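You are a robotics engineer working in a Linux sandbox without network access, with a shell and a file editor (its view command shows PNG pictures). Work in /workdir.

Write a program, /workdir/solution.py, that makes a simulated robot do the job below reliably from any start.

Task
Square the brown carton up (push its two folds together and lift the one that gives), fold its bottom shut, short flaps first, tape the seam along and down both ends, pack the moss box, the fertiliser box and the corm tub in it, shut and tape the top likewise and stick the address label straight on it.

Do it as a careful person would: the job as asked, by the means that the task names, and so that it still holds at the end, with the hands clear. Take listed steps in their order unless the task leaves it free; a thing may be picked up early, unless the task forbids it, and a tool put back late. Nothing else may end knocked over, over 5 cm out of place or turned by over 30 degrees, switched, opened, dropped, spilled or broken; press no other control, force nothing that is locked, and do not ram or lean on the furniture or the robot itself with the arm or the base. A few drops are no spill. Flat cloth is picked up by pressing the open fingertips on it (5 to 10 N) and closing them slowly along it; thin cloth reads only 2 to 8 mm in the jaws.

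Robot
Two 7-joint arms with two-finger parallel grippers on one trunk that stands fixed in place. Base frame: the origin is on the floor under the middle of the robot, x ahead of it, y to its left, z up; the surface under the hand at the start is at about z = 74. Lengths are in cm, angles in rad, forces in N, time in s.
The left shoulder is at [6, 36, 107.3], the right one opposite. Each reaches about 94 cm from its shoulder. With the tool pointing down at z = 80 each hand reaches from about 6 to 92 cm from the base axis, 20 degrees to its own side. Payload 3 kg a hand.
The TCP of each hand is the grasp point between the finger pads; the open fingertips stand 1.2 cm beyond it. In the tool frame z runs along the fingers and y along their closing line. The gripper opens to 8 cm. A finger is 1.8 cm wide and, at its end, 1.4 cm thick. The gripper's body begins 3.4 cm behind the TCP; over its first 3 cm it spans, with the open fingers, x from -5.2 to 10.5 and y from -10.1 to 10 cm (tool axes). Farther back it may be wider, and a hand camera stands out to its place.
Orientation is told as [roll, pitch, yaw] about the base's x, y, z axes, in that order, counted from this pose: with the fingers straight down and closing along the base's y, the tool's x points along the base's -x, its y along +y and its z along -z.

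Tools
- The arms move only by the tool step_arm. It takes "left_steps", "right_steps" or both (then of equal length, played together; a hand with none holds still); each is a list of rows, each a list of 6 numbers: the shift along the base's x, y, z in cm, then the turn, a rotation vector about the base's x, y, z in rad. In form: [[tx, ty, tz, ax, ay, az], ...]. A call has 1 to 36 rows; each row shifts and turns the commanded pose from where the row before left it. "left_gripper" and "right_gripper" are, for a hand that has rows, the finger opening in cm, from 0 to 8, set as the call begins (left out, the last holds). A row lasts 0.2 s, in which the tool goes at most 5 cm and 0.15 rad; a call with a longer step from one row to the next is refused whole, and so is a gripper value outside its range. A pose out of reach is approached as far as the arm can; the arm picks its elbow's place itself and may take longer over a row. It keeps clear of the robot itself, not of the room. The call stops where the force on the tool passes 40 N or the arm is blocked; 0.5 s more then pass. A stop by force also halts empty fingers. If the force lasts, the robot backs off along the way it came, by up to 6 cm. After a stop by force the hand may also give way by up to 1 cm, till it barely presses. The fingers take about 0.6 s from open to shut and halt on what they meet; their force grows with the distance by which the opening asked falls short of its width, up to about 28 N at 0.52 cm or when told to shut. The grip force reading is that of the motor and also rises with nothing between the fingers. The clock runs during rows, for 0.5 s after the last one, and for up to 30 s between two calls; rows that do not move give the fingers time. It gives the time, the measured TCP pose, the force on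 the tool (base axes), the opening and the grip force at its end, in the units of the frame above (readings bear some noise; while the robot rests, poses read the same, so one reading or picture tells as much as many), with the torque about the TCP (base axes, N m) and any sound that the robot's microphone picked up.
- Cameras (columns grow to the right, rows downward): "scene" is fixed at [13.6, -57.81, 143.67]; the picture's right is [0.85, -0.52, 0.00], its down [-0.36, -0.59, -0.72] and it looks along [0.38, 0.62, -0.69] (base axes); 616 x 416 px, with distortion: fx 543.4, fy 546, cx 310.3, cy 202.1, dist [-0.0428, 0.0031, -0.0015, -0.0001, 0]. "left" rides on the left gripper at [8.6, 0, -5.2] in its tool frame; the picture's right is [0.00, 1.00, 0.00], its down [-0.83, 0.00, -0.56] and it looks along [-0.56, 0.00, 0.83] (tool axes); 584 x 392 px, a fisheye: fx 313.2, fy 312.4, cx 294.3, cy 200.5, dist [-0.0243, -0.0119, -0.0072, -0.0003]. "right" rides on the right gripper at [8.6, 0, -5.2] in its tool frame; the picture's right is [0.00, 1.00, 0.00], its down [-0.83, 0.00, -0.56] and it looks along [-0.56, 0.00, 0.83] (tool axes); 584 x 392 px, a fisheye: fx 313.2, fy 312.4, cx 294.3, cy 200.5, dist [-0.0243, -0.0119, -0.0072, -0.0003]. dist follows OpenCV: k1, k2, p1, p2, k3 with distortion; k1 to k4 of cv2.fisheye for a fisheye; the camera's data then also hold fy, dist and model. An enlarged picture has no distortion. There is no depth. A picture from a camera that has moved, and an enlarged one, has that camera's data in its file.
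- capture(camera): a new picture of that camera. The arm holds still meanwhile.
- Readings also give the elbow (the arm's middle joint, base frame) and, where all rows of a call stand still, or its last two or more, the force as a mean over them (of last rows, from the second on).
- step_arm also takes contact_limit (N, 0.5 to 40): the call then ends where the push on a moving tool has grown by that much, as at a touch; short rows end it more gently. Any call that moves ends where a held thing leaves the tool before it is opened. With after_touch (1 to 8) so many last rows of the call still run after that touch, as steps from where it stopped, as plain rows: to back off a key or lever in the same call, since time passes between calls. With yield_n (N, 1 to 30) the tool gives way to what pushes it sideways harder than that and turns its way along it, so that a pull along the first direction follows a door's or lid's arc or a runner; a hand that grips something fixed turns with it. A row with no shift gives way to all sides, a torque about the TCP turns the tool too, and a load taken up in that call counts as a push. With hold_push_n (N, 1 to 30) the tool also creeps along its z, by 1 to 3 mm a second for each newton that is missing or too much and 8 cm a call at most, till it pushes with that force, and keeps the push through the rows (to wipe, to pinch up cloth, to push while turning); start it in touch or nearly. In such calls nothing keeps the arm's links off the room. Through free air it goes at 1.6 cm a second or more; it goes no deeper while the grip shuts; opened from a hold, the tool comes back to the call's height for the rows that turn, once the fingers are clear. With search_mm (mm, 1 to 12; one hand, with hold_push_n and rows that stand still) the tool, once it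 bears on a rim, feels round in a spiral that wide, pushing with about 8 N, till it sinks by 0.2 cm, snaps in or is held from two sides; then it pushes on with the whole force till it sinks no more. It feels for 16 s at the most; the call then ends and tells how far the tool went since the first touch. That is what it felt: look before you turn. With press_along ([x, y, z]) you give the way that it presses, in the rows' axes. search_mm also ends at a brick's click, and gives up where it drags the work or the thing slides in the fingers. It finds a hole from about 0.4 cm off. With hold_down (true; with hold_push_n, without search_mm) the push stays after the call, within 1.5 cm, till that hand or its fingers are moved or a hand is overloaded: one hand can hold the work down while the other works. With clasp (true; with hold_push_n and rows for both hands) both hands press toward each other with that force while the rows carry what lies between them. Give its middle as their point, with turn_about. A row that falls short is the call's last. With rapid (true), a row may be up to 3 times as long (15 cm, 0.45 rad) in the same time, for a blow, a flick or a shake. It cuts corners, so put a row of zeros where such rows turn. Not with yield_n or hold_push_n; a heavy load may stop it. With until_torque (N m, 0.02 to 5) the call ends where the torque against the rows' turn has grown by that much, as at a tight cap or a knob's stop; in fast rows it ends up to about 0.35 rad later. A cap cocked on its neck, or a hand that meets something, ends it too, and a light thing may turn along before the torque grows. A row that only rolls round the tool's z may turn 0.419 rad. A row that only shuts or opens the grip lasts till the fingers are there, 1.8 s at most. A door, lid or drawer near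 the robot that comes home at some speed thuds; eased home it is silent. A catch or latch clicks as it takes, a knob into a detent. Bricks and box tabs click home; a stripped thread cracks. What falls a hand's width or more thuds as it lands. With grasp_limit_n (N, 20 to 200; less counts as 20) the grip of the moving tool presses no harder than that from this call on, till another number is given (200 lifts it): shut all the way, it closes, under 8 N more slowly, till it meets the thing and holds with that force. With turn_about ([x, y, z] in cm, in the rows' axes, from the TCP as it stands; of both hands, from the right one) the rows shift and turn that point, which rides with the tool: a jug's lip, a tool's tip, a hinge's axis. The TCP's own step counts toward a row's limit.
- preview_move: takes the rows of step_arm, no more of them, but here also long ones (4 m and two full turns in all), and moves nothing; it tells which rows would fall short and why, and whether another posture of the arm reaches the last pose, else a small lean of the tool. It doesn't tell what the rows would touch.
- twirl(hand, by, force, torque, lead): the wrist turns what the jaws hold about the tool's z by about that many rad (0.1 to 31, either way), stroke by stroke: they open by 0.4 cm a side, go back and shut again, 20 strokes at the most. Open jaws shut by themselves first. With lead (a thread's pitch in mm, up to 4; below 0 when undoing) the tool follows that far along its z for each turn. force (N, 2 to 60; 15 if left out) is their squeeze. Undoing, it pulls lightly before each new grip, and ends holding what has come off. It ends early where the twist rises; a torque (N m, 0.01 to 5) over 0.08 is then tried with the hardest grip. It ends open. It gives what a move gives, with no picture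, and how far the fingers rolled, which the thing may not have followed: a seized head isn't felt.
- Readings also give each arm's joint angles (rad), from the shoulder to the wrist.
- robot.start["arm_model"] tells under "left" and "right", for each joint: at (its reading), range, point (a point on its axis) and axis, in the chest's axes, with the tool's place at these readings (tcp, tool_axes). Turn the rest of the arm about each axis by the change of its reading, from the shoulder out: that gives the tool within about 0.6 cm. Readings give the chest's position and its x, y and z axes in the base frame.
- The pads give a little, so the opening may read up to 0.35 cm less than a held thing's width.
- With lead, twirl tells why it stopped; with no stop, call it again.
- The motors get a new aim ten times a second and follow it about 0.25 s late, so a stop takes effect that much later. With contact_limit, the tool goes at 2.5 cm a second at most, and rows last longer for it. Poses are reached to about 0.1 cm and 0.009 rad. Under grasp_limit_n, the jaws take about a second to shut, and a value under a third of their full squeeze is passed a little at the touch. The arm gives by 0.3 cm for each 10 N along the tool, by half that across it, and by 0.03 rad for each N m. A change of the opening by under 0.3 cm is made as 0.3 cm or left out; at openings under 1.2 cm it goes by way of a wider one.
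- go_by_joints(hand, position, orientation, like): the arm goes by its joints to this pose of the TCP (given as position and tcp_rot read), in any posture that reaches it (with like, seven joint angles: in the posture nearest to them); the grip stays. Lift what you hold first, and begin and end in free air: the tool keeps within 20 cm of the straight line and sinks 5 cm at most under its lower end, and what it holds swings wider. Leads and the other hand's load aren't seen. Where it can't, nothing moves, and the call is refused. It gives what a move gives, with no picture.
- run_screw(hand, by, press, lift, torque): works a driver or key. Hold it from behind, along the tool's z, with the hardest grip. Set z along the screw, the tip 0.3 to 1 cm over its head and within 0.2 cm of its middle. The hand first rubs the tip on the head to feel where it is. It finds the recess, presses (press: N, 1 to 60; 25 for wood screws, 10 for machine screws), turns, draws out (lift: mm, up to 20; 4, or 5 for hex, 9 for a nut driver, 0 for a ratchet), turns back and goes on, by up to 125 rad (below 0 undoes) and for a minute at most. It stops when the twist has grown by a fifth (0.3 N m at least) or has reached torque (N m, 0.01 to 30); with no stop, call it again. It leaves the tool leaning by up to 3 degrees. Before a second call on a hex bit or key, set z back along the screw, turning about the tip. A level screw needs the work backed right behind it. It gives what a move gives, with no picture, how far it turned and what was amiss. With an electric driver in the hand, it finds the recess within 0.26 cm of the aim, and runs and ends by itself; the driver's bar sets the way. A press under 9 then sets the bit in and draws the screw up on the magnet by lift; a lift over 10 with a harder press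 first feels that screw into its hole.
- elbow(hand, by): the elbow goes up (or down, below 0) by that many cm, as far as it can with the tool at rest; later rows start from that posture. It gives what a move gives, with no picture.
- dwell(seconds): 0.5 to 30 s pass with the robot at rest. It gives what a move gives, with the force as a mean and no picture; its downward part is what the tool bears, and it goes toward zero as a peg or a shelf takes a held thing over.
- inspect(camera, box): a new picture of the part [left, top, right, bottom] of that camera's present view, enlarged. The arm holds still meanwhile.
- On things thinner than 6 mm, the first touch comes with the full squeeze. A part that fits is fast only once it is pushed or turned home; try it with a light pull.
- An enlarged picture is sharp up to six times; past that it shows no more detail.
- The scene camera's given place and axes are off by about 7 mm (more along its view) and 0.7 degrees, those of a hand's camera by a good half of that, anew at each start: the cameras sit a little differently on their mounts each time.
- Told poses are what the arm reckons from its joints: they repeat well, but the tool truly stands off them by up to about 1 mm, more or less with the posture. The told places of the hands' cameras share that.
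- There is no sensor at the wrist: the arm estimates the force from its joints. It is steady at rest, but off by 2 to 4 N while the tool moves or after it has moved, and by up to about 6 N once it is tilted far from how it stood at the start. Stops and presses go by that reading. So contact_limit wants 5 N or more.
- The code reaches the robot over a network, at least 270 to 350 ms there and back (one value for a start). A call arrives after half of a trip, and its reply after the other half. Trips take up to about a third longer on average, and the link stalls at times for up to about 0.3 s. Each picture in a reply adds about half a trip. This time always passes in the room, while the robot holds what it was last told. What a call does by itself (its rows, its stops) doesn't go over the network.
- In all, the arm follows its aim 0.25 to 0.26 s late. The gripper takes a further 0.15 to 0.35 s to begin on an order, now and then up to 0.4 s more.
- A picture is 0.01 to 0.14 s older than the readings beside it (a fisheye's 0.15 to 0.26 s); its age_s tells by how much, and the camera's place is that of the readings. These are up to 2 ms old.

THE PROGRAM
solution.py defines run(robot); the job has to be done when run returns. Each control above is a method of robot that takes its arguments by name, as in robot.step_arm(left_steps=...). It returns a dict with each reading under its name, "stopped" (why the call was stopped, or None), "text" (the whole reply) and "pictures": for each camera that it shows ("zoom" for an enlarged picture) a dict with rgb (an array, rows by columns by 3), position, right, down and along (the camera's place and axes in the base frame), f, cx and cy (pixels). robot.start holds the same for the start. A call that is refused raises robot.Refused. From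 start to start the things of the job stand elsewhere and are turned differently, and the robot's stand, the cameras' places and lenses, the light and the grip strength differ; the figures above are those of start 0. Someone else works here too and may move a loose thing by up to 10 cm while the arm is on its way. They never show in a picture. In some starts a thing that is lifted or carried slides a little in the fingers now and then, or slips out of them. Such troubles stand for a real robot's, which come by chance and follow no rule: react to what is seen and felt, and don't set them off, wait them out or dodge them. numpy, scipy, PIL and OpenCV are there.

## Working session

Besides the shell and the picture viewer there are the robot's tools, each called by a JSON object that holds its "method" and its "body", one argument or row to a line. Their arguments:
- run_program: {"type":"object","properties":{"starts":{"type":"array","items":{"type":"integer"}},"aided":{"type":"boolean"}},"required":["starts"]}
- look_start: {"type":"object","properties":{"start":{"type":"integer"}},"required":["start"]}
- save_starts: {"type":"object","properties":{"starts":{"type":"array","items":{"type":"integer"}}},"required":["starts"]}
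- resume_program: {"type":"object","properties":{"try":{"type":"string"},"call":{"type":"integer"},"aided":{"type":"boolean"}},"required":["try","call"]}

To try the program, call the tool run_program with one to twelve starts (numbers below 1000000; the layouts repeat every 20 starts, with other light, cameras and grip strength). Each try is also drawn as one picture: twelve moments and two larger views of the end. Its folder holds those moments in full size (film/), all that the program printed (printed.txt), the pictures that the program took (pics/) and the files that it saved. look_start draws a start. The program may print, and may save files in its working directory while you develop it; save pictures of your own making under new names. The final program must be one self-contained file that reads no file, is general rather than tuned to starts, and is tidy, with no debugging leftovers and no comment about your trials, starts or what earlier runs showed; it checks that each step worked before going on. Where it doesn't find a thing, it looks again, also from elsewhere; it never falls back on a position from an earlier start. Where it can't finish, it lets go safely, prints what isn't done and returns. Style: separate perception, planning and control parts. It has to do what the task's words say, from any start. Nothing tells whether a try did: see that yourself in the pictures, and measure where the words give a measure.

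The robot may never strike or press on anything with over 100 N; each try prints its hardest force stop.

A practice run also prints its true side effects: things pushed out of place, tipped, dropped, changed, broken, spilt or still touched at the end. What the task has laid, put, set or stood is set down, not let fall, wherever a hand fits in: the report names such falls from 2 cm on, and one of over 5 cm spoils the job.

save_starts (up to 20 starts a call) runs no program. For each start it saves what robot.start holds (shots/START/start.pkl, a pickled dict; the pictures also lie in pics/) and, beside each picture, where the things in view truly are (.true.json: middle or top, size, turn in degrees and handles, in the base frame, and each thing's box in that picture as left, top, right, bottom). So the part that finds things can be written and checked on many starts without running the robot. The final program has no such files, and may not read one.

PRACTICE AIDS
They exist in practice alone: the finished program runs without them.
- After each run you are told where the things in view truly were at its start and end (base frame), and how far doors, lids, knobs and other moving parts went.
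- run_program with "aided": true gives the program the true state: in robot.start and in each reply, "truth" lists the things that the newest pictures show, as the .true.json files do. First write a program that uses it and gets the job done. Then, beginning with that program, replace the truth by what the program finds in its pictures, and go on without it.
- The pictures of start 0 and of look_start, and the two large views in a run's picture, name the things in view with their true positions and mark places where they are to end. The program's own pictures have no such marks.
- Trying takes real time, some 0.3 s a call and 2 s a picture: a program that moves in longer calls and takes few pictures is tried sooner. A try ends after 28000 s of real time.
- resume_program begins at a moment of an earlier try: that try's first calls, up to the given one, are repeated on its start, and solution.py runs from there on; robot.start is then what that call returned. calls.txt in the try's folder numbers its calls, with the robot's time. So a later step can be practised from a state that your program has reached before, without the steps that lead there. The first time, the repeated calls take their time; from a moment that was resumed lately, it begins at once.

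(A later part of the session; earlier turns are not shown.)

{"method": "run_program", "body": {
  "starts": [167,169,170,172,173,174,175,177,178,165],
  "aided": true
}}

```text
start 167: the program ran to its end; ended at 1221 s after 510 calls; force stops 0; side effects: none; picture: runs/093_start167/film.png
truly, at the start (base frame, cm): brown carton middle [55.2, -8.5, 74.2], turned -73.0 degrees; moss box middle [51.0, 20.8, 76.0], turned -87.0 degrees; brown carton inside top [51.4, -9.7, 80.8], turned -73.0 degrees; fertiliser box middle [61.6, 10.1, 75.5], turned -97.0 degrees; corm tub middle [54.1, 10.5, 76.6], turned 101.0 degrees; address label middle [67.7, 13.8, 81.5], turned -92.0 degrees; brown carton back bottom flap middle [51.5, -23.3, 75.0], turned to 0.0 degrees (shut 90.0, open 0.0); brown carton back wall middle [59.0, -20.9, 75.0], turned to 178.0 degrees (shut 90.0, open 0.0); brown carton front bottom flap middle [47.6, -10.9, 74.2], turned to 0.0 degrees (shut 90.0, open 0.0); brown carton left bottom flap middle [47.0, -7.4, 74.8], turned to 0.0 degrees (shut 90.0, open 0.0); brown carton left wall middle [54.1, -5.2, 74.8], turned to 2.0 degrees (shut 90.0, open 0.0); label feeder middle [71.7, 13.6, 77.7], turned -92.0 degrees; brown carton back top flap middle [66.6, -18.6, 75.0], turned to 0.0 degrees (shut 90.0, open 0.0); brown carton front top flap middle [62.7, -6.2, 74.2], turned to 0.0 degrees (shut 90.0, open 0.0); brown carton left top flap middle [61.3, -3.0, 74.8], turned to 0.0 degrees (shut 90.0, open 0.0); green tape gun middle [64.8, -40.6, 76.9], turned -14.0 degrees
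truly, at the end (base frame, cm): brown carton middle [60.3, -14.0, 78.7], turned -103.0 degrees; address label middle [50.5, -11.9, 83.5], turned 167.0 degrees; square post middle [71.7, -59.5, 83.2], turned -90.0 degrees; seedling pot middle [54.5, -59.5, 78.0], turned 170.0 degrees; seedling pot middle [63.0, -59.5, 78.0], turned -170.0 degrees; square post middle [78.3, -59.5, 83.2], turned -90.0 degrees; light module middle [49.6, -65.2, 74.9], turned 90.0 degrees; green tape gun middle [65.0, -40.6, 76.9], turned -15.0 degrees; post holder middle [75.0, -59.5, 75.4], turned -90.0 degrees; pot saucer middle [52.5, -79.0, 75.7], turned -90.0 degrees; lamp base middle [64.5, -79.0, 75.9], turned -90.0 degrees; brown carton left top flap middle [55.4, -6.1, 82.9], turned to 89.9 degrees (shut 90.0, open 0.0); lamp bar middle [75.5, -79.0, 74.7], turned -90.0 degrees; brown carton left wall middle [56.0, -2.8, 78.7], turned to 87.8 degrees (shut 90.0, open 0.0)
truly, parts that move: brown carton back bottom flap turns from 90 (shut) to 0 (open) degrees: 0 at the start, -0.6 to 90.4 on the way, 90 at the end; brown carton back wall turns from 90 (shut) to 0 (open) degrees: 178 at the start, 45 to 178 on the way, 92.2 at the end; brown carton front bottom flap turns from 90 (shut) to 0 (open) degrees: 0 at the start, -0.3 to 90.4 on the way, 90 at the end; brown carton left bottom flap turns from 90 (shut) to 0 (open) degrees: 0 at the start, -4.4 to 133.9 on the way, 89.6 at the end; brown carton left wall turns from 90 (shut) to 0 (open) degrees: 2 at the start, 2 to 135 on the way, 87.8 at the end; brown carton back top flap turns from 90 (shut) to 0 (open) degrees: 0 at the start, -98.3 to 90.4 on the way, 90.2 at the end; brown carton front top flap turns from 90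 (shut) to 0 (open) degrees: 0 at the start, -100.7 to 90.4 on the way, 90.2 at the end; brown carton left top flap turns from 90 (shut) to 0 (open) degrees: 0 at the start, -4.4 to 112.4 on the way, 89.9 at the end

start 169: the program ran to its end; ended at 1280 s after 532 calls; force stops 0; side effects: none; picture: runs/093_start169/film.png
truly, at the start (base frame, cm): brown carton middle [51.9, -22.1, 74.2], turned -58.0 degrees; moss box middle [47.4, 4.2, 76.0], turned 81.0 degrees; brown carton inside top [48.6, -24.2, 80.8], turned -58.0 degrees; fertiliser box middle [57.8, -1.6, 75.5], turned 92.0 degrees; corm tub middle [44.3, -5.1, 76.6], turned -100.0 degrees; address label middle [66.8, 1.7, 81.5], turned -83.0 degrees; brown carton back bottom flap middle [52.2, -37.3, 75.0], turned to 0.0 degrees (shut 90.0, open 0.0); brown carton right bottom flap middle [54.4, -40.0, 74.4], turned to -0.0 degrees (shut 90.0, open 0.0); green tape gun middle [59.2, -52.4, 76.9], turned -5.0 degrees; brown carton back wall middle [58.9, -33.1, 75.0], turned to 178.0 degrees (shut 90.0, open 0.0); brown carton front bottom flap middle [45.3, -26.3, 74.2], turned to 0.0 degrees (shut 90.0, open 0.0); brown carton left bottom flap middle [43.7, -23.1, 74.8], turned to 0.0 degrees (shut 90.0, open 0.0); brown carton back top flap middle [65.5, -28.9, 75.0], turned to 0.0 degrees (shut 90.0, open 0.0); brown carton left wall middle [50.1, -19.1, 74.8], turned to 2.0 degrees (shut 90.0, open 0.0); label feeder middle [70.7, 2.2, 77.7], turned -83.0 degrees; brown carton front top flap middle [58.6, -17.9, 74.2], turned to 0.0 degrees (shut 90.0, open 0.0)
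truly, at the end (base frame, cm): brown carton middle [59.4, -19.7, 78.7], turned -103.0 degrees; address label middle [49.8, -17.9, 83.5], turned 168.0 degrees; green tape gun middle [59.5, -52.3, 76.9], turned -5.0 degrees; square post middle [66.7, -74.5, 83.2], turned -90.0 degrees; square post middle [73.3, -74.5, 83.2], turned -90.0 degrees; seedling pot middle [58.0, -74.5, 78.0], turned -170.0 degrees; seedling pot middle [49.5, -74.5, 78.0], turned 170.0 degrees; post holder middle [70.0, -74.5, 75.4], turned -90.0 degrees; brown carton right top flap middle [51.3, -25.2, 82.9], turned to 90.0 degrees (shut 90.0, open 0.0); brown carton right wall middle [50.7, -28.4, 78.7], turned to 88.3 degrees (shut 90.0, open 0.0); light module middle [44.6, -80.2, 74.9], turned 90.0 degrees; brown carton left top flap middle [54.4, -11.8, 82.9], turned to 90.0 degrees (shut 90.0, open 0.0); brown carton left wall middle [55.1, -8.5, 78.7], turned to 88.3 degrees (shut 90.0, open 0.0); brown carton back top flap middle [49.5, -17.9, 83.3], turned to 90.3 degrees (shut 90.0, open 0.0)
truly, parts that move: brown carton back bottom flap turns from 90 (shut) to 0 (open) degrees: 0 at the start, -2.8 to 90.4 on the way, 90 at the end; brown carton right bottom flap turns from 90 (shut) to 0 (open) degrees: -0 at the start, -0 to 134.2 on the way, 89.6 at the end; brown carton back wall turns from 90 (shut) to 0 (open) degrees: 178 at the start, 45.1 to 178 on the way, 91.7 at the end; brown carton front bottom flap turns from 90 (shut) to 0 (open) degrees: 0 at the start, -0.8 to 90.4 on the way, 90 at the end; brown carton left bottom flap turns from 90 (shut) to 0 (open) degrees: 0 at the start, -4.4 to 133.7 on the way, 89.6 at the end; brown carton back top flap turns from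 90 (shut) to 0 (open) degrees: 0 at the start, -98.5 to 90.4 on the way, 90.3 at the end; brown carton left wall turns from 90 (shut) to 0 (open) degrees: 2 at the start, 2 to 134.9 on the way, 88.3 at the end; brown carton front top flap turns from 90 (shut) to 0 (open) degrees: 0 at the start, -100.8 to 90.4 on the way, 90.2 at the end

start 170: the program ran to its end; ended at 1381 s after 571 calls; force stops 0; side effects: none; picture: runs/093_start170/film.png
truly, at the start (base frame, cm): brown carton middle [49.3, -2.5, 74.2], turned -106.0 degrees; moss box middle [50.3, 25.3, 76.0], turned -130.0 degrees; brown carton inside top [45.5, -1.4, 80.8], turned -106.0 degrees; fertiliser box middle [63.0, 21.7, 75.5], turned 89.0 degrees; corm tub middle [54.1, 15.0, 76.6], turned 19.0 degrees; address label middle [70.0, 21.9, 81.5], turned -79.0 degrees; brown carton back top flap middle [53.3, -17.2, 75.0], turned to 0.0 degrees (shut 90.0, open 0.0); brown carton right top flap middle [52.0, -20.4, 74.4], turned to -0.0 degrees (shut 90.0, open 0.0); brown carton front top flap middle [56.9, -4.7, 74.2], turned to 0.0 degrees (shut 90.0, open 0.0); green tape gun middle [56.7, -37.0, 76.9], turned 6.0 degrees; carton leaflet middle [86.7, -9.3, 87.3], turned -89.0 degrees; brown carton back wall middle [45.7, -15.0, 75.0], turned to 178.0 degrees (shut 90.0, open 0.0); brown carton left top flap middle [57.4, -1.2, 74.8], turned to 0.0 degrees (shut 90.0, open 0.0); brown carton right wall middle [44.7, -18.4, 74.4], turned to 2.0 degrees (shut 90.0, open 0.0); brown carton left wall middle [50.2, 0.9, 74.8], turned to 2.0 degrees (shut 90.0, open 0.0); brown carton back bottom flap middle [38.1, -12.8, 75.0], turned to 0.0 degrees (shut 90.0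, open 0.0)
truly, at the end (base frame, cm): brown carton middle [59.6, -9.3, 78.7], turned -101.0 degrees; address label middle [50.0, -7.7, 83.5], turned 169.0 degrees; square post middle [66.7, -54.5, 83.2], turned -90.0 degrees; square post middle [73.3, -54.5, 83.2], turned -90.0 degrees; seedling pot middle [58.0, -54.5, 78.0], turned -170.0 degrees; seedling pot middle [49.5, -54.5, 78.0], turned 170.0 degrees; light module middle [44.6, -60.2, 74.9], turned 90.0 degrees; post holder middle [70.0, -54.5, 75.4], turned -90.0 degrees; lamp base middle [59.5, -74.0, 75.9], turned -90.0 degrees; green tape gun middle [56.8, -37.0, 76.9], turned 6.0 degrees; pot saucer middle [47.5, -74.0, 75.7], turned -90.0 degrees; lamp bar middle [70.5, -74.0, 74.7], turned -90.0 degrees; brown carton left top flap middle [54.4, -1.3, 82.9], turned to 90.0 degrees (shut 90.0, open 0.0); brown carton left wall middle [55.1, 2.0, 78.7], turned to 89.8 degrees (shut 90.0, open 0.0); lamp leaflet middle [88.9, -74.0, 87.3], turned -90.0 degrees; brown carton back top flap middle [49.8, -7.3, 83.3], turned to 90.3 degrees (shut 90.0, open 0.0)
truly, parts that move: brown carton back top flap turns from 90 (shut) to 0 (open) degrees: 0 at the start, -99.2 to 90.4 on the way, 90.3 at the end; brown carton right top flap turns from 90 (shut) to 0 (open) degrees: -0 at the start, -0 to 99.2 on the way, 90 at the end; brown carton front top flap turns from 90 (shut) to 0 (open) degrees: 0 at the start, -101.4 to 90.4 on the way, 90.2 at the end; brown carton back wall turns from 90 (shut) to 0 (open) degrees: 178 at the start, 45 to 178 on the way, 90.2 at the end; brown carton left top flap turns from 90 (shut) to 0 (open) degrees: 0 at the start, -4.4 to 114.5 on the way, 90 at the end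; brown carton right wall turns from 90 (shut) to 0 (open) degrees: 2 at the start, 2 to 135 on the way, 89.8 at the end; brown carton left wall turns from 90 (shut) to 0 (open) degrees: 2 at the start, 2 to 135 on the way, 89.8 at the end; brown carton back bottom flap turns from 90 (shut) to 0 (open) degrees: 0 at the start, -0.1 to 90.4 on the way, 90 at the end

start 172: the program ran to its end; ended at 1542 s after 649 calls; force stops 1, the hardest at 40 N; side effects: none; picture: runs/093_start172/film.png
truly, at the start (base frame, cm): brown carton middle [51.5, -12.3, 74.2], turned -95.0 degrees; moss box middle [56.0, 15.7, 76.0], turned -64.0 degrees; brown carton inside top [47.5, -12.0, 80.8], turned -95.0 degrees; fertiliser box middle [53.2, 4.5, 75.5], turned 119.0 degrees; corm tub middle [44.0, 13.1, 76.6], turned 51.0 degrees; address label middle [65.7, 11.3, 81.5], turned -88.0 degrees; brown carton back wall middle [50.4, -25.3, 75.0], turned to 178.0 degrees (shut 90.0, open 0.0); brown carton back top flap middle [58.3, -25.9, 75.0], turned to 0.0 degrees (shut 90.0, open 0.0); brown carton right wall middle [50.2, -28.8, 74.4], turned to 2.0 degrees (shut 90.0, open 0.0); brown carton back bottom flap middle [42.6, -24.7, 75.0], turned to 0.0 degrees (shut 90.0, open 0.0); brown carton right bottom flap middle [42.7, -28.2, 74.4], turned to -0.0 degrees (shut 90.0, open 0.0); brown carton front top flap middle [59.3, -13.0, 74.2], turned to 0.0 degrees (shut 90.0, open 0.0); brown carton left wall middle [51.8, -8.8, 74.8], turned to 2.0 degrees (shut 90.0, open 0.0); brown carton front bottom flap middle [43.6, -11.7, 74.2], turned to 0.0 degrees (shut 90.0, open 0.0); brown carton left top flap middle [59.2, -9.4, 74.8], turned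 to 0.0 degrees (shut 90.0, open 0.0); green tape gun middle [56.9, -43.1, 76.9], turned -2.0 degrees
truly, at the end (base frame, cm): brown carton middle [59.4, -15.1, 78.7], turned -101.0 degrees; address label middle [49.4, -13.4, 83.5], turned 169.0 degrees; square post middle [66.7, -64.5, 83.2], turned -90.0 degrees; square post middle [73.3, -64.5, 83.2], turned -90.0 degrees; seedling pot middle [58.0, -64.5, 78.0], turned -170.0 degrees; seedling pot middle [49.5, -64.5, 78.0], turned 170.0 degrees; green tape gun middle [57.1, -43.0, 76.9], turned -2.0 degrees; post holder middle [70.0, -64.5, 75.4], turned -90.0 degrees; light module middle [44.6, -70.2, 74.9], turned 90.0 degrees; lamp base middle [59.5, -84.0, 75.9], turned -90.0 degrees; brown carton left top flap middle [54.2, -7.2, 82.9], turned to 89.9 degrees (shut 90.0, open 0.0); pot saucer middle [47.5, -84.0, 75.7], turned -90.0 degrees; brown carton left wall middle [54.8, -3.9, 78.7], turned to 88.8 degrees (shut 90.0, open 0.0); brown carton right top flap middle [51.4, -20.7, 82.9], turned to 89.9 degrees (shut 90.0, open 0.0); brown carton right wall middle [50.8, -23.9, 78.7], turned to 88.8 degrees (shut 90.0, open 0.0); lamp bar middle [70.5, -84.0, 74.7], turned -90.0 degrees
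truly, parts that move: brown carton back wall turns from 90 (shut) to 0 (open) degrees: 178 at the start, 45.1 to 178 on the way, 91.2 at the end; brown carton back top flap turns from 90 (shut) to 0 (open) degrees: 0 at the start, -98.9 to 90.4 on the way, 90.3 at the end; brown carton right wall turns from 90 (shut) to 0 (open) degrees: 2 at the start, 2 to 134.9 on the way, 88.8 at the end; brown carton back bottom flap turns from 90 (shut) to 0 (open) degrees: 0 at the start, -0.6 to 90.4 on the way, 90 at the end; brown carton right bottom flap turns from 90 (shut) to 0 (open) degrees: -0 at the start, -0 to 134 on the way, 89.6 at the end; brown carton front top flap turns from 90 (shut) to 0 (open) degrees: 0 at the start, -100.3 to 90.4 on the way, 90.2 at the end; brown carton left wall turns from 90 (shut) to 0 (open) degrees: 2 at the start, 2 to 134.9 on the way, 88.8 at the end; brown carton front bottom flap turns from 90 (shut) to 0 (open) degrees: 0 at the start, 0 to 90.4 on the way, 90 at the end

start 173: the program ran to its end; ended at 1127 s after 478 calls; force stops 0; side effects: none; picture: runs/093_start173/film.png
truly, at the start (base frame, cm): brown carton middle [63.2, -15.1, 74.2], turned -114.0 degrees; moss box middle [45.6, 11.8, 76.0], turned 103.0 degrees; brown carton inside top [59.6, -13.5, 80.8], turned -114.0 degrees; fertiliser box middle [54.6, 5.8, 75.5], turned 86.0 degrees; corm tub middle [46.7, -4.7, 76.6], turned -19.0 degrees; address label middle [67.5, 7.2, 81.5], turned -84.0 degrees; brown carton back wall middle [57.8, -26.9, 75.0], turned to 178.0 degrees (shut 90.0, open 0.0); brown carton back bottom flap middle [50.6, -23.7, 75.0], turned to 0.0 degrees (shut 90.0, open 0.0); brown carton right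 wall middle [56.3, -30.1, 74.4], turned to 2.0 degrees (shut 90.0, open 0.0); brown carton right bottom flap middle [49.5, -27.0, 74.4], turned to -0.0 degrees (shut 90.0, open 0.0); brown carton back top flap middle [65.0, -30.2, 75.0], turned to 0.0 degrees (shut 90.0, open 0.0); brown carton right top flap middle [63.2, -33.2, 74.4], turned to -0.0 degrees (shut 90.0, open 0.0); label feeder middle [71.5, 7.6, 77.7], turned -84.0 degrees; green tape gun middle [58.1, -51.9, 76.9], turned 14.0 degrees; brown carton front bottom flap middle [56.0, -11.8, 74.2], turned to 0.0 degrees (shut 90.0, open 0.0); brown carton left wall middle [64.6, -11.9, 74.8], turned to 2.0 degrees (shut 90.0, open 0.0)
truly, at the end (base frame, cm): brown carton middle [53.4, -19.4, 78.7], turned -87.0 degrees; moss box middle [77.6, -19.0, 76.2], turned 59.0 degrees; brown carton inside top [46.7, -19.7, 74.8], turned -87.0 degrees; fertiliser box middle [54.6, 5.8, 75.5], turned 86.0 degrees; corm tub middle [43.1, 3.9, 76.6], turned -49.0 degrees; address label middle [67.5, 7.2, 81.5], turned -84.0 degrees; square post middle [66.7, -69.5, 83.2], turned -90.0 degrees; green tape gun middle [58.2, -51.9, 76.9], turned 14.0 degrees; square post middle [73.3, -69.5, 83.2], turned -90.0 degrees; seedling pot middle [58.0, -69.5, 78.0], turned -170.0 degrees; seedling pot middle [49.5, -69.5, 78.0], turned 170.0 degrees; brown carton left top flap middle [46.1, -9.8, 86.2], turned to -0.4 degrees (shut 90.0, open 0.0); brown carton right top flap middle [47.4, -30.2, 86.2], turned to -0.0 degrees (shut 90.0, open 0.0); post holder middle [70.0, -69.5, 75.4], turned -90.0 degrees; light module middle [44.6, -75.2, 74.9], turned 90.0 degrees; brown carton right wall middle [47.3, -30.2,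 78.7], turned to 87.7 degrees (shut 90.0, open 0.0)
truly, parts that move: brown carton back wall turns from 90 (shut) to 0 (open) degrees: 178 at the start, 45.1 to 178 on the way, 92.3 at the end; brown carton back bottom flap turns from 90 (shut) to 0 (open) degrees: 0 at the start, -0.5 to 90.4 on the way, 89.9 at the end; brown carton right wall turns from 90 (shut) to 0 (open) degrees: 2 at the start, 2 to 134.9 on the way, 87.7 at the end; brown carton right bottom flap turns from 90 (shut) to 0 (open) degrees: -0 at the start, -0 to 134.2 on the way, 89.8 at the end; brown carton back top flap turns from 90 (shut) to 0 (open) degrees: 0 at the start, -97.8 to 2.9 on the way, -55.9 at the end; brown carton right top flap turns from 90 (shut) to 0 (open) degrees: -0 at the start, -0 to -0 on the way, -0 at the end; brown carton front bottom flap turns from 90 (shut) to 0 (open) degrees: 0 at the start, 0 to 90.4 on the way, 90.2 at the end; brown carton left wall turns from 90 (shut) to 0 (open) degrees: 2 at the start, 2 to 134.9 on the way, 87.7 at the end

start 174: the program ran to its end; ended at 1560 s after 679 calls; force stops 2, the hardest at 40 N; side effects: none; picture: runs/093_start174/film.png
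truly, at the start (base frame, cm): brown carton middle [37.9, -23.9, 74.2], turned -55.0 degrees; moss box middle [31.7, 4.7, 76.0], turned -91.0 degrees; brown carton inside top [34.6, -26.2, 80.8], turned -55.0 degrees; fertiliser box middle [43.8, 6.3, 75.5], turned 71.0 degrees; corm tub middle [32.1, -3.0, 76.6], turned -58.0 degrees; address label middle [51.1, -1.9, 81.5], turned -90.0 degrees; label feeder middle [55.1, -1.9, 77.7], turned -90.0 degrees; brown carton back bottom flap middle [38.8, -39.1, 75.0], turned to 0.0 degrees (shut 90.0, open 0.0); brown carton right bottom flap middle [41.2, -41.8, 74.4], turned to -0.0 degrees (shut 90.0, open 0.0); green tape gun middle [43.7, -53.6, 76.9], turned 14.0 degrees; brown carton back wall middle [45.3, -34.6, 75.0], turned to 178.0 degrees (shut 90.0, open 0.0); brown carton back top flap middle [51.8, -30.1, 75.0], turned to 0.0 degrees (shut 90.0, open 0.0); brown carton front bottom flap middle [31.4, -28.4, 74.2], turned to 0.0 degrees (shut 90.0, open 0.0); brown carton left bottom flap middle [29.7, -25.3, 74.8], turned to 0.0 degrees (shut 90.0, open 0.0); brown carton left wall middle [35.9, -21.0, 74.8], turned to 2.0 degrees (shut 90.0, open 0.0); brown carton front top flap middle [44.4, -19.4, 74.2], turned to 0.0 degrees (shut 90.0, open 0.0)
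truly, at the end (base frame, cm): brown carton middle [54.4, -26.1, 78.7], turned -101.0 degrees; address label middle [44.5, -24.3, 83.5], turned 168.0 degrees; square post middle [58.3, -74.5, 83.2], turned -90.0 degrees; square post middle [51.7, -74.5, 83.2], turned -90.0 degrees; green tape gun middle [43.8, -53.4, 76.9], turned 14.0 degrees; post holder middle [55.0, -74.5, 75.4], turned -90.0 degrees; brown carton right top flap middle [46.4, -31.6, 82.9], turned to 89.9 degrees (shut 90.0, open 0.0); seedling pot middle [43.0, -74.5, 78.0], turned -170.0 degrees; brown carton right wall middle [45.8, -34.9, 78.7], turned to 88.7 degrees (shut 90.0, open 0.0); label feeder middle [55.1, -1.9, 77.7], turned -90.0 degrees; brown carton front top flap middle [51.1, -25.4, 83.3], turned to 90.2 degrees (shut 90.0, open 0.0); brown carton left top flap middle [49.2, -18.2, 82.9], turned to 89.9 degrees (shut 90.0, open 0.0); seedling pot middle [34.5, -74.5, 78.0], turned 170.0 degrees; brown carton left wall middle [49.8, -14.9, 78.7], turned to 88.7 degrees (shut 90.0, open 0.0); brown carton back top flap middle [44.5, -24.4, 83.3], turned to 90.3 degrees (shut 90.0, open 0.0); carton leaflet middle [75.7, -26.8, 87.3], turned -100.0 degrees
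truly, parts that move: brown carton back bottom flap turns from 90 (shut) to 0 (open) degrees: 0 at the start, -1.1 to 90.4 on the way, 90 at the end; brown carton right bottom flap turns from 90 (shut) to 0 (open) degrees: -0 at the start, -0 to 134.1 on the way, 89.6 at the end; brown carton back wall turns from 90 (shut) to 0 (open) degrees: 178 at the start, 45.1 to 178 on the way, 91.3 at the end; brown carton back top flap turns from 90 (shut) to 0 (open) degrees: 0 at the start, -98.7 to 90.4 on the way, 90.3 at the end; brown carton front bottom flap turns from 90 (shut) to 0 (open) degrees: 0 at the start, 0 to 90.4 on the way, 90 at the end; brown carton left bottom flap turns from 90 (shut) to 0 (open) degrees: 0 at the start, -4.4 to 134.4 on the way, 89.6 at the end; brown carton left wall turns from 90 (shut) to 0 (open) degrees: 2 at the start, 2 to 134.9 on the way, 88.7 at the end; brown carton front top flap turns from 90 (shut) to 0 (open) degrees: 0 at the start, -99.2 to 90.4 on the way, 90.2 at the end

start 175: the program ran to its end; ended at 1255 s after 532 calls; force stops 1, the hardest at 43 N; side effects: none; picture: runs/093_start175/film.png
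truly, at the start (base frame, cm): brown carton middle [47.0, -15.7, 74.2], turned -91.0 degrees; moss box middle [40.9, 11.3, 76.0], turned 112.0 degrees; brown carton inside top [43.0, -15.7, 80.8], turned -91.0 degrees; fertiliser box middle [39.6, 2.1, 75.5], turned 29.0 degrees; corm tub middle [29.9, 3.0, 76.6], turned 123.0 degrees; address label middle [50.2, 7.8, 81.5], turned -89.0 degrees; label feeder middle [54.2, 7.8, 77.7], turned -89.0 degrees; brown carton back wall middle [46.7, -28.7, 75.0], turned to 178.0 degrees (shut 90.0, open 0.0); brown carton right wall middle [46.6, -32.3, 74.4], turned to 2.0 degrees (shut 90.0, open 0.0); brown carton back top flap middle [54.6, -28.9, 75.0], turned to 0.0 degrees (shut 90.0, open 0.0); brown carton back bottom flap middle [38.8, -28.6, 75.0], turned to 0.0 degrees (shut 90.0, open 0.0); brown carton right top flap middle [54.1, -32.4, 74.4], turned to -0.0 degrees (shut 90.0, open 0.0); brown carton right bottom flap middle [39.2, -32.1, 74.4], turned to -0.0 degrees (shut 90.0, open 0.0); green tape gun middle [44.9, -49.1, 76.9], turned 21.0 degrees; brown carton front top flap middle [54.9, -15.9, 74.2], turned to 0.0 degrees (shut 90.0, open 0.0); brown carton front bottom flap middle [39.1, -15.6, 74.2], turned to 0.0 degrees (shut 90.0, open 0.0)
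truly, at the end (base frame, cm): brown carton middle [55.7, -18.4, 78.7], turned -102.0 degrees; address label middle [45.9, -16.9, 83.5], turned 168.0 degrees; square post middle [58.3, -69.5, 83.2], turned -90.0 degrees; square post middle [51.7, -69.5, 83.2], turned -90.0 degrees; green tape gun middle [45.0, -48.9, 76.9], turned 21.0 degrees; post holder middle [55.0, -69.5, 75.4], turned -90.0 degrees; seedling pot middle [43.0, -69.5, 78.0], turned -170.0 degrees; label feeder middle [54.2, 7.9, 77.7], turned -90.0 degrees; seedling pot middle [34.5, -69.5, 78.0], turned 170.0 degrees; brown carton left top flap middle [50.6, -10.5, 82.9], turned to 89.9 degrees (shut 90.0, open 0.0); brown carton right top flap middle [47.6, -23.9, 82.9], turned to 89.9 degrees (shut 90.0, open 0.0); brown carton left wall middle [51.2, -7.2, 78.7], turned to 88.3 degrees (shut 90.0, open 0.0); brown carton right wall middle [47.0, -27.2, 78.7], turned to 88.3 degrees (shut 90.0, open 0.0); lamp leaflet middle [73.9, -89.0, 87.3], turned -90.0 degrees; brown carton back top flap middle [45.8, -16.7, 83.3], turned to 90.3 degrees (shut 90.0, open 0.0)
truly, parts that move: brown carton back wall turns from 90 (shut) to 0 (open) degrees: 178 at the start, 45.1 to 178 on the way, 91.7 at the end; brown carton right wall turns from 90 (shut) to 0 (open) degrees: 2 at the start, 2 to 134.9 on the way, 88.3 at the end; brown carton back top flap turns from 90 (shut) to 0 (open) degrees: 0 at the start, -97.7 to 90.4 on the way, 90.3 at the end; brown carton back bottom flap turns from 90 (shut) to 0 (open) degrees: 0 at the start, -1.3 to 90.4 on the way, 90 at the end; brown carton right top flap turns from 90 (shut) to 0 (open) degrees: -0 at the start, -0 to 99.1 on the way, 89.9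 at the end; brown carton right bottom flap turns from 90 (shut) to 0 (open) degrees: -0 at the start, -0 to 134.3 on the way, 89.6 at the end; brown carton front top flap turns from 90 (shut) to 0 (open) degrees: 0 at the start, -100.5 to 90.4 on the way, 90.2 at the end; brown carton front bottom flap turns from 90 (shut) to 0 (open) degrees: 0 at the start, 0 to 90.4 on the way, 90 at the end

start 177: the program ran to its end; ended at 1306 s after 539 calls; force stops 0; side effects: none; picture: runs/093_start177/film.png
truly, at the start (base frame, cm): brown carton middle [45.9, -1.3, 74.2], turned -43.0 degrees; moss box middle [35.9, 25.7, 76.0], turned -84.0 degrees; brown carton inside top [43.2, -4.2, 80.8], turned -43.0 degrees; fertiliser box middle [47.2, 24.3, 75.5], turned 87.0 degrees; corm tub middle [36.7, 15.6, 76.6], turned 102.0 degrees; address label middle [53.8, 18.8, 81.5], turned -90.0 degrees; brown carton back wall middle [55.4, -10.2, 75.0], turned to 178.0 degrees (shut 90.0, open 0.0); brown carton back bottom flap middle [50.0, -15.9, 75.0], turned to 0.0 degrees (shut 90.0, open 0.0); brown carton back top flap middle [60.7, -4.4, 75.0], turned to 0.0 degrees (shut 90.0, open 0.0); green tape gun middle [51.4, -36.3, 76.9], turned -1.0 degrees; label feeder middle [57.8, 18.8, 77.7], turned -90.0 degrees; carton leaflet middle [84.6, -2.0, 87.3], turned -88.0 degrees; brown carton front bottom flap middle [40.5, -7.1, 74.2], turned to 0.0 degrees (shut 90.0, open 0.0); brown carton front top flap middle [51.2, 4.5, 74.2], turned to 0.0 degrees (shut 90.0, open 0.0); brown carton left wall middle [43.3, 1.1, 74.8], turned to 2.0 degrees (shut 90.0, open 0.0); brown carton left bottom flap middle [38.2, -4.4, 74.8], turned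 to 0.0 degrees (shut 90.0, open 0.0)
truly, at the end (base frame, cm): brown carton middle [57.5, -7.8, 78.7], turned -102.0 degrees; address label middle [47.6, -5.9, 83.5], turned 168.0 degrees; square post middle [56.7, -54.5, 83.2], turned -90.0 degrees; square post middle [63.3, -54.5, 83.2], turned -90.0 degrees; seedling pot middle [48.0, -54.5, 78.0], turned -170.0 degrees; post holder middle [60.0, -54.5, 75.4], turned -90.0 degrees; seedling pot middle [39.5, -54.5, 78.0], turned 170.0 degrees; lamp bar middle [60.5, -74.0, 74.7], turned -90.0 degrees; lamp leaflet middle [78.9, -74.0, 87.3], turned -90.0 degrees; lamp base middle [49.5, -74.0, 75.9], turned -90.0 degrees; green tape gun middle [51.5, -36.1, 76.9], turned -1.0 degrees; light module middle [34.6, -60.2, 74.9], turned 90.0 degrees; label feeder middle [57.8, 18.8, 77.7], turned -90.0 degrees; pot saucer middle [37.5, -74.0, 75.7], turned -90.0 degrees; brown carton left top flap middle [52.3, 0.3, 82.9], turned to 89.9 degrees (shut 90.0, open 0.0); brown carton left wall middle [53.0, 3.5, 78.7], turned to 89.7 degrees (shut 90.0, open 0.0)
truly, parts that move: brown carton back wall turns from 90 (shut) to 0 (open) degrees: 178 at the start, 45.2 to 178 on the way, 90.3 at the end; brown carton back bottom flap turns from 90 (shut) to 0 (open) degrees: 0 at the start, -0.2 to 90.4 on the way, 90 at the end; brown carton back top flap turns from 90 (shut) to 0 (open) degrees: 0 at the start, -98.5 to 90.5 on the way, 90.3 at the end; brown carton front bottom flap turns from 90 (shut) to 0 (open) degrees: 0 at the start, -0.1 to 90.4 on the way, 90 at the end; brown carton front top flap turns from 90 (shut) to 0 (open) degrees: 0 at the start, -100.7 to 90.4 on the way, 90.2 at the end; brown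 carton left wall turns from 90 (shut) to 0 (open) degrees: 2 at the start, 2 to 134.8 on the way, 89.7 at the end; brown carton left bottom flap turns from 90 (shut) to 0 (open) degrees: 0 at the start, -4.4 to 133.8 on the way, 89.6 at the end; brown carton left top flap turns from 90 (shut) to 0 (open) degrees: 0 at the start, -4.5 to 112.9 on the way, 89.9 at the end

start 178: the program ran to its end; ended at 1255 s after 531 calls; force stops 0; side effects: none; picture: runs/093_start178/film.png
truly, at the start (base frame, cm): brown carton middle [37.1, -14.3, 74.2], turned -75.0 degrees; moss box middle [31.6, 9.0, 76.0], turned -79.0 degrees; brown carton inside top [33.3, -15.4, 80.8], turned -75.0 degrees; fertiliser box middle [36.9, 1.1, 75.5], turned -7.0 degrees; corm tub middle [46.1, 2.6, 76.6], turned 83.0 degrees; address label middle [53.8, 8.3, 81.5], turned -92.0 degrees; label feeder middle [57.8, 8.1, 77.7], turned -92.0 degrees; carton leaflet middle [76.7, -24.7, 87.3], turned -81.0 degrees; brown carton back top flap middle [48.2, -24.8, 75.0], turned to 0.0 degrees (shut 90.0, open 0.0); brown carton left top flap middle [43.4, -9.0, 74.8], turned to 0.0 degrees (shut 90.0, open 0.0); brown carton right wall middle [41.5, -30.3, 74.4], turned to 2.0 degrees (shut 90.0, open 0.0); brown carton back wall middle [40.6, -26.8, 75.0], turned to 178.0 degrees (shut 90.0, open 0.0); brown carton front top flap middle [44.7, -12.2, 74.2], turned to 0.0 degrees (shut 90.0, open 0.0); brown carton left wall middle [36.2, -10.9, 74.8], turned to 2.0 degrees (shut 90.0, open 0.0); green tape gun middle [43.6, -53.6, 76.9], turned -18.0 degrees; brown carton right bottom flap middle [34.3, -32.2, 74.4], turned to -0.0 degrees (shut 90.0, open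 0.0)
truly, at the end (base frame, cm): brown carton middle [52.0, -22.7, 78.7], turned -109.0 degrees; address label middle [42.2, -19.9, 83.5], turned 161.0 degrees; square post middle [58.3, -69.5, 83.2], turned -90.0 degrees; square post middle [51.7, -69.5, 83.2], turned -90.0 degrees; green tape gun middle [43.8, -53.7, 76.9], turned -18.0 degrees; post holder middle [55.0, -69.5, 75.4], turned -90.0 degrees; seedling pot middle [43.0, -69.5, 78.0], turned -170.0 degrees; seedling pot middle [34.5, -69.5, 78.0], turned 170.0 degrees; label feeder middle [57.8, 8.1, 77.7], turned -92.0 degrees; brown carton left top flap middle [47.9, -14.2, 82.9], turned to 89.9 degrees (shut 90.0, open 0.0); brown carton right top flap middle [43.2, -27.1, 82.9], turned to 89.9 degrees (shut 90.0, open 0.0); brown carton right wall middle [42.2, -30.3, 78.7], turned to 88.1 degrees (shut 90.0, open 0.0); brown carton left wall middle [48.9, -11.0, 78.7], turned to 88.1 degrees (shut 90.0, open 0.0); brown carton back top flap middle [42.3, -19.8, 83.3], turned to 90.3 degrees (shut 90.0, open 0.0); brown carton front top flap middle [48.8, -21.6, 83.3], turned to 90.2 degrees (shut 90.0, open 0.0); lamp leaflet middle [73.9, -89.0, 87.3], turned -90.0 degrees
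truly, parts that move: brown carton back top flap turns from 90 (shut) to 0 (open) degrees: 0 at the start, -98.1 to 90.4 on the way, 90.3 at the end; brown carton left top flap turns from 90 (shut) to 0 (open) degrees: 0 at the start, -4.5 to 114 on the way, 89.9 at the end; brown carton right wall turns from 90 (shut) to 0 (open) degrees: 2 at the start, 2 to 135 on the way, 88.1 at the end; brown carton back wall turns from 90 (shut) to 0 (open) degrees: 178 at the start, 45 to 178 on the way, 91.9 at the end; brown carton front top flap turns from 90 (shut) to 0 (open) degrees: 0 at the start, -99.2 to 90.4 on the way, 90.2 at the end; brown carton left wall turns from 90 (shut) to 0 (open) degrees: 2 at the start, 2 to 135 on the way, 88.1 at the end; brown carton right bottom flap turns from 90 (shut) to 0 (open) degrees: -0 at the start, -0 to 134.2 on the way, 89.6 at the end; brown carton back bottom flap turns from 90 (shut) to 0 (open) degrees: 0 at the start, -0.3 to 90.4 on the way, 90 at the end

start 165: the program ran to its end; ended at 1273 s after 533 calls; force stops 0; side effects: none; picture: runs/093_start165/film.png
truly, at the start (base frame, cm): brown carton middle [43.9, -5.8, 74.2], turned -106.0 degrees; moss box middle [47.5, 16.4, 76.0], turned -98.0 degrees; brown carton inside top [40.1, -4.6, 80.8], turned -106.0 degrees; fertiliser box middle [36.7, 20.2, 75.5], turned -136.0 degrees; corm tub middle [35.1, 11.2, 76.6], turned -95.0 degrees; address label middle [57.0, 16.6, 81.5], turned -90.0 degrees; label feeder middle [61.0, 16.6, 77.7], turned -90.0 degrees; brown carton back top flap middle [47.8, -20.4, 75.0], turned to 0.0 degrees (shut 90.0, open 0.0); brown carton right top flap middle [46.4, -23.7, 74.4], turned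 to -0.0 degrees (shut 90.0, open 0.0); green tape gun middle [49.9, -36.3, 76.9], turned 3.0 degrees; brown carton back wall middle [40.2, -18.2, 75.0], turned to 178.0 degrees (shut 90.0, open 0.0); brown carton right wall middle [39.2, -21.6, 74.4], turned to 2.0 degrees (shut 90.0, open 0.0); brown carton front top flap middle [51.5, -8.0, 74.2], turned to 0.0 degrees (shut 90.0, open 0.0); brown carton left top flap middle [52.1, -4.5, 74.8], turned to 0.0 degrees (shut 90.0, open 0.0); carton leaflet middle [80.1, -15.9, 87.3], turned -94.0 degrees; brown carton back bottom flap middle [32.7, -16.0, 75.0], turned to 0.0 degrees (shut 90.0, open 0.0)
truly, at the end (base frame, cm): brown carton middle [58.0, -8.3, 78.7], turned -101.0 degrees; address label middle [48.4, -6.9, 83.5], turned 169.0 degrees; square post middle [56.7, -59.5, 83.2], turned -90.0 degrees; square post middle [63.3, -59.5, 83.2], turned -90.0 degrees; seedling pot middle [48.0, -59.5, 78.0], turned -170.0 degrees; post holder middle [60.0, -59.5, 75.4], turned -90.0 degrees; seedling pot middle [39.5, -59.5, 78.0], turned 170.0 degrees; green tape gun middle [49.9, -36.4, 76.9], turned 3.0 degrees; lamp bar middle [60.5, -79.0, 74.7], turned -90.0 degrees; lamp leaflet middle [78.9, -79.0, 87.3], turned -90.0 degrees; lamp base middle [49.5, -79.0, 75.9], turned -90.0 degrees; light module middle [34.6, -65.2, 74.9], turned 90.0 degrees; brown carton left top flap middle [52.8, -0.3, 82.9], turned to 89.9 degrees (shut 90.0, open 0.0); label feeder middle [61.0, 16.6, 77.7], turned -90.0 degrees; brown carton left wall middle [53.3, 2.9, 78.7], turned to 89.4 degrees (shut 90.0, open 0.0); pot saucer middle [37.5, -79.0, 75.7], turned -90.0 degrees
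truly, parts that move: brown carton back top flap turns from 90 (shut) to 0 (open) degrees: 0 at the start, -99.5 to 90.4 on the way, 90.2 at the end; brown carton right top flap turns from 90 (shut) to 0 (open) degrees: -0 at the start, -0 to 99.1 on the way, 89.9 at the end; brown carton back wall turns from 90 (shut) to 0 (open) degrees: 178 at the start, 45.1 to 178 on the way, 90.6 at the end; brown carton right wall turns from 90 (shut) to 0 (open) degrees: 2 at the start, 2 to 134.9 on the way, 89.4 at the end; brown carton front top flap turns from 90 (shut) to 0 (open) degrees: 0 at the start, -99.7 to 90.4 on the way, 90.2 at the end; brown carton left top flap turns from 90 (shut) to 0 (open) degrees: 0 at the start, -4.5 to 113.5 on the way, 89.9 at the end; brown carton back bottom flap turns from 90 (shut) to 0 (open) degrees: 0 at the start, -0.1 to 90.4 on the way, 90 at the end; brown carton right bottom flap turns from 90 (shut) to 0 (open) degrees: -0 at the start, -0 to 134 on the way, 89.6 at the end
```

```bash
cd /workdir; W=150 ./sm 093; grep -E "MOVED|STEP|FIT Art|PRINT" runs/093_start173/log.txt | cut -c1-130 | head -50
```

```text
== 093_start165 none:0  4.5 6.0 -0.1 0.0;  5.0 8.0 0.0 0.0; 
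1 The job is done.
== 093_start167 none:0  4.0 6.8 -0.1 -0.1;  6.2 8.0 0.0 0.0; 
1 The job is done.
== 093_start169 none:0  4.0 5.8 0.0 0.0;  6.5 8.0 -0.1 -0.2; 
1 The job is done.
== 093_start170 none:0  4.2 6.0 0.1 -0.1;  6.2 8.0 0.0 -0.2; 
1 T: pack the corm tub:  in row 3 (left hand): the held thing left the tool; the commanded pose is now the measured one.
1 The job is done.
== 093_start172 none:1  4.2 6.8 -0.1 -0.1;  6.5 8.0 -0.1 -0.1; 
1 T: pack the fertiliser box: the jaws could not be set round the fertiliser box.
1 T: pack the fertiliser box:  in row 4 (left hand): the force on the tool passed its limit at 40 N (the readings are from after the stop); the commande
1 T: tape the top:  in row 3 (right hand): the held thing left the tool; the commanded pose is now the measured one.
1 The job is done.
== 093_start173 none:6  4.0 6.2 0.1 -0.1; 
2 T: pack the moss box: no grip can be reached.
1 T: pack the moss box: the moss box is not in the jaws.
1 T: pack the moss box:  (left hand): the held thing left the tool; the commanded pose is now the measured one.
1 Not done: pack the moss box; pack the fertiliser box; pack the corm tub; fold the top's short flaps; fold the top's long flaps; tape the top; stick th
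== 093_start174 none:0  5.2 4.0 -0.1 0.0;  5.8 8.0 -0.1 0.0; 
1 T: square the carton:  in row 9 (left hand): the force on the tool passed its limit at 40 N (the readings are from after the stop); the commanded pose
1 T: square the carton:  in row 3 (left hand): the force on the tool passed its limit at 40 N (the readings are from after the stop); the commanded pose
1 The job is done.
== 093_start175 none:0  4.2 6.2 -0.1 -0.2;  6.0 8.0 -0.1 0.0; 
1 T: fold the top's long flaps:  in row 23 (right hand): the force on the tool passed its limit at 43 N (the readings are from after the stop); the comm
1 The job is done.
== 093_start177 none:0  4.8 6.8 -0.1 0.0;  6.0 8.0 -0.1 0.0; 
1 The job is done.
== 093_start178 none:0  4.2 6.5 -0.1 0.0;  4.8 8.0 -0.1 0.0; 
1 The job is done.
STEP 0 look the bench over call 0 t=0
  FIT Article moss (45.5 11.7 13.8) v3 ERR -0.15 -0.07 0.8 | z76.0 tilt0
  FIT Article fert (54.5 5.8 86.2) v3 ERR 0.01 0.10 0.2 | z75.5 tilt0
  FIT Article corm (46.5 -4.8 0.0) v3 ERR -0.16 -0.12 19.0 | z76.6 tilt0
STEP 1 make room call 21 t=34
  FIT Article corm (46.6 -4.9 0.0) v1 ERR -0.14 -0.16 19.0 | z76.6 tilt0
STEP 2 square the carton call 34 t=91
  MOVED corm tub (46.7 -4.7 76.6) -> (43.1 3.8 76.6)
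STEP 3 stand it bottom up call 93 t=220
STEP 4 fold the bottom's short flaps call 115 t=269
STEP 5 fold the bottom's long flaps call 136 t=325
STEP 6 tape the bottom call 179 t=420
STEP 7 lay the carton down call 243 t=583
STEP 8 stand it upright call 288 t=684
STEP 9 spread the top's long flaps call 308 t=730
STEP 10 pack the moss box call 327 t=783
  FIT Article moss (45.6 11.8 13.4) v1 ERR -0.02 -0.04 0.4 | z76.0 tilt0
PRINT Trouble while trying to pack the moss box: no grip can be reached.
STEP 10 pack the moss box call 352 t=843
  FIT Article moss (45.7 11.7 13.4) v1 ERR -0.00 -0.08 0.4 | z76.0 tilt0
PRINT Trouble while trying to pack the moss box: no grip can be reached.
STEP 10 pack the moss box call 377 t=902
  FIT Article moss (45.8 11.7 13.4) v1 ERR -0.07 -0.11 0.4 | z76.0 tilt0
  MOVED moss box (45.8 11.8 76.0) -> (71.0 -3.6 76.0)
  FIT Article moss (71.0 -4.4 96.9) v1 ERR -0.78 0.13 -0.1 | z76.0 tilt0
  MOVED moss box (71.0 -3.6 76.0) -> (65.4 -9.0 76.0)
  FIT Article moss (36.1 15.6 133.1) v1 ERR 37.99 4.53 37.1 | z76.0 tilt0
  FIT Article moss None v1 ERR 37.99 4.53 37.1 | z76.0 tilt0
  FIT Article moss (66.2 -8.4 130.0) v1 ERR -0.05 -1.04 34.0 | z76.0 tilt0
  FIT Article moss (65.3 -9.2 96.2) v3 ERR -0.18 0.17 0.2 | z76.0 tilt0
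  FIT Article moss None v1 ERR -0.18 0.17 0.2 | z76.0 tilt0
  FIT Article moss (63.5 -7.0 145.0) v1 ERR 2.71 -0.55 49.0 | z76.0 tilt0
  FIT Article moss None v3 ERR -0.90 2.01 84.0 | z76.0 tilt0
  FIT Article moss None v1 ERR 2.71 -0.55 49.0 | z76.0 tilt0
  FIT Article moss (63.4 -6.9 52.5) v1 ERR 0.42 2.87 -43.5 | z76.0 tilt0
  FIT Article moss None v3 ERR -0.52 2.08 84.0 | z76.0 tilt0
  FIT Article moss None v1 ERR 0.42 2.87 -43.5 | z76.0 tilt0
PRINT Trouble while trying to pack the moss box: the moss box is not in the jaws.
  FIT Article moss (65.4 -9.2 96.2) v1 ERR -0.24 0.04 0.2 | z76.0 tilt0
  FIT Article moss (65.3 -9.2 95.6) v3 ERR -0.17 0.10 -0.4 | z76.0 tilt0
STEP 10 pack the moss box call 464 t=1086
  FIT Article moss (65.3 -9.0 96.2) v1 ERR -0.00 0.11 0.2 | z76.0 tilt0
PRINT Trouble while trying to pack the moss box: a move was stopped: stopped (left hand): the held thing left the tool; the comman
PRINT Not done: pack the moss box; pack the fertiliser box; pack the corm tub; fold the top's short flaps; fold the top's long fla
```

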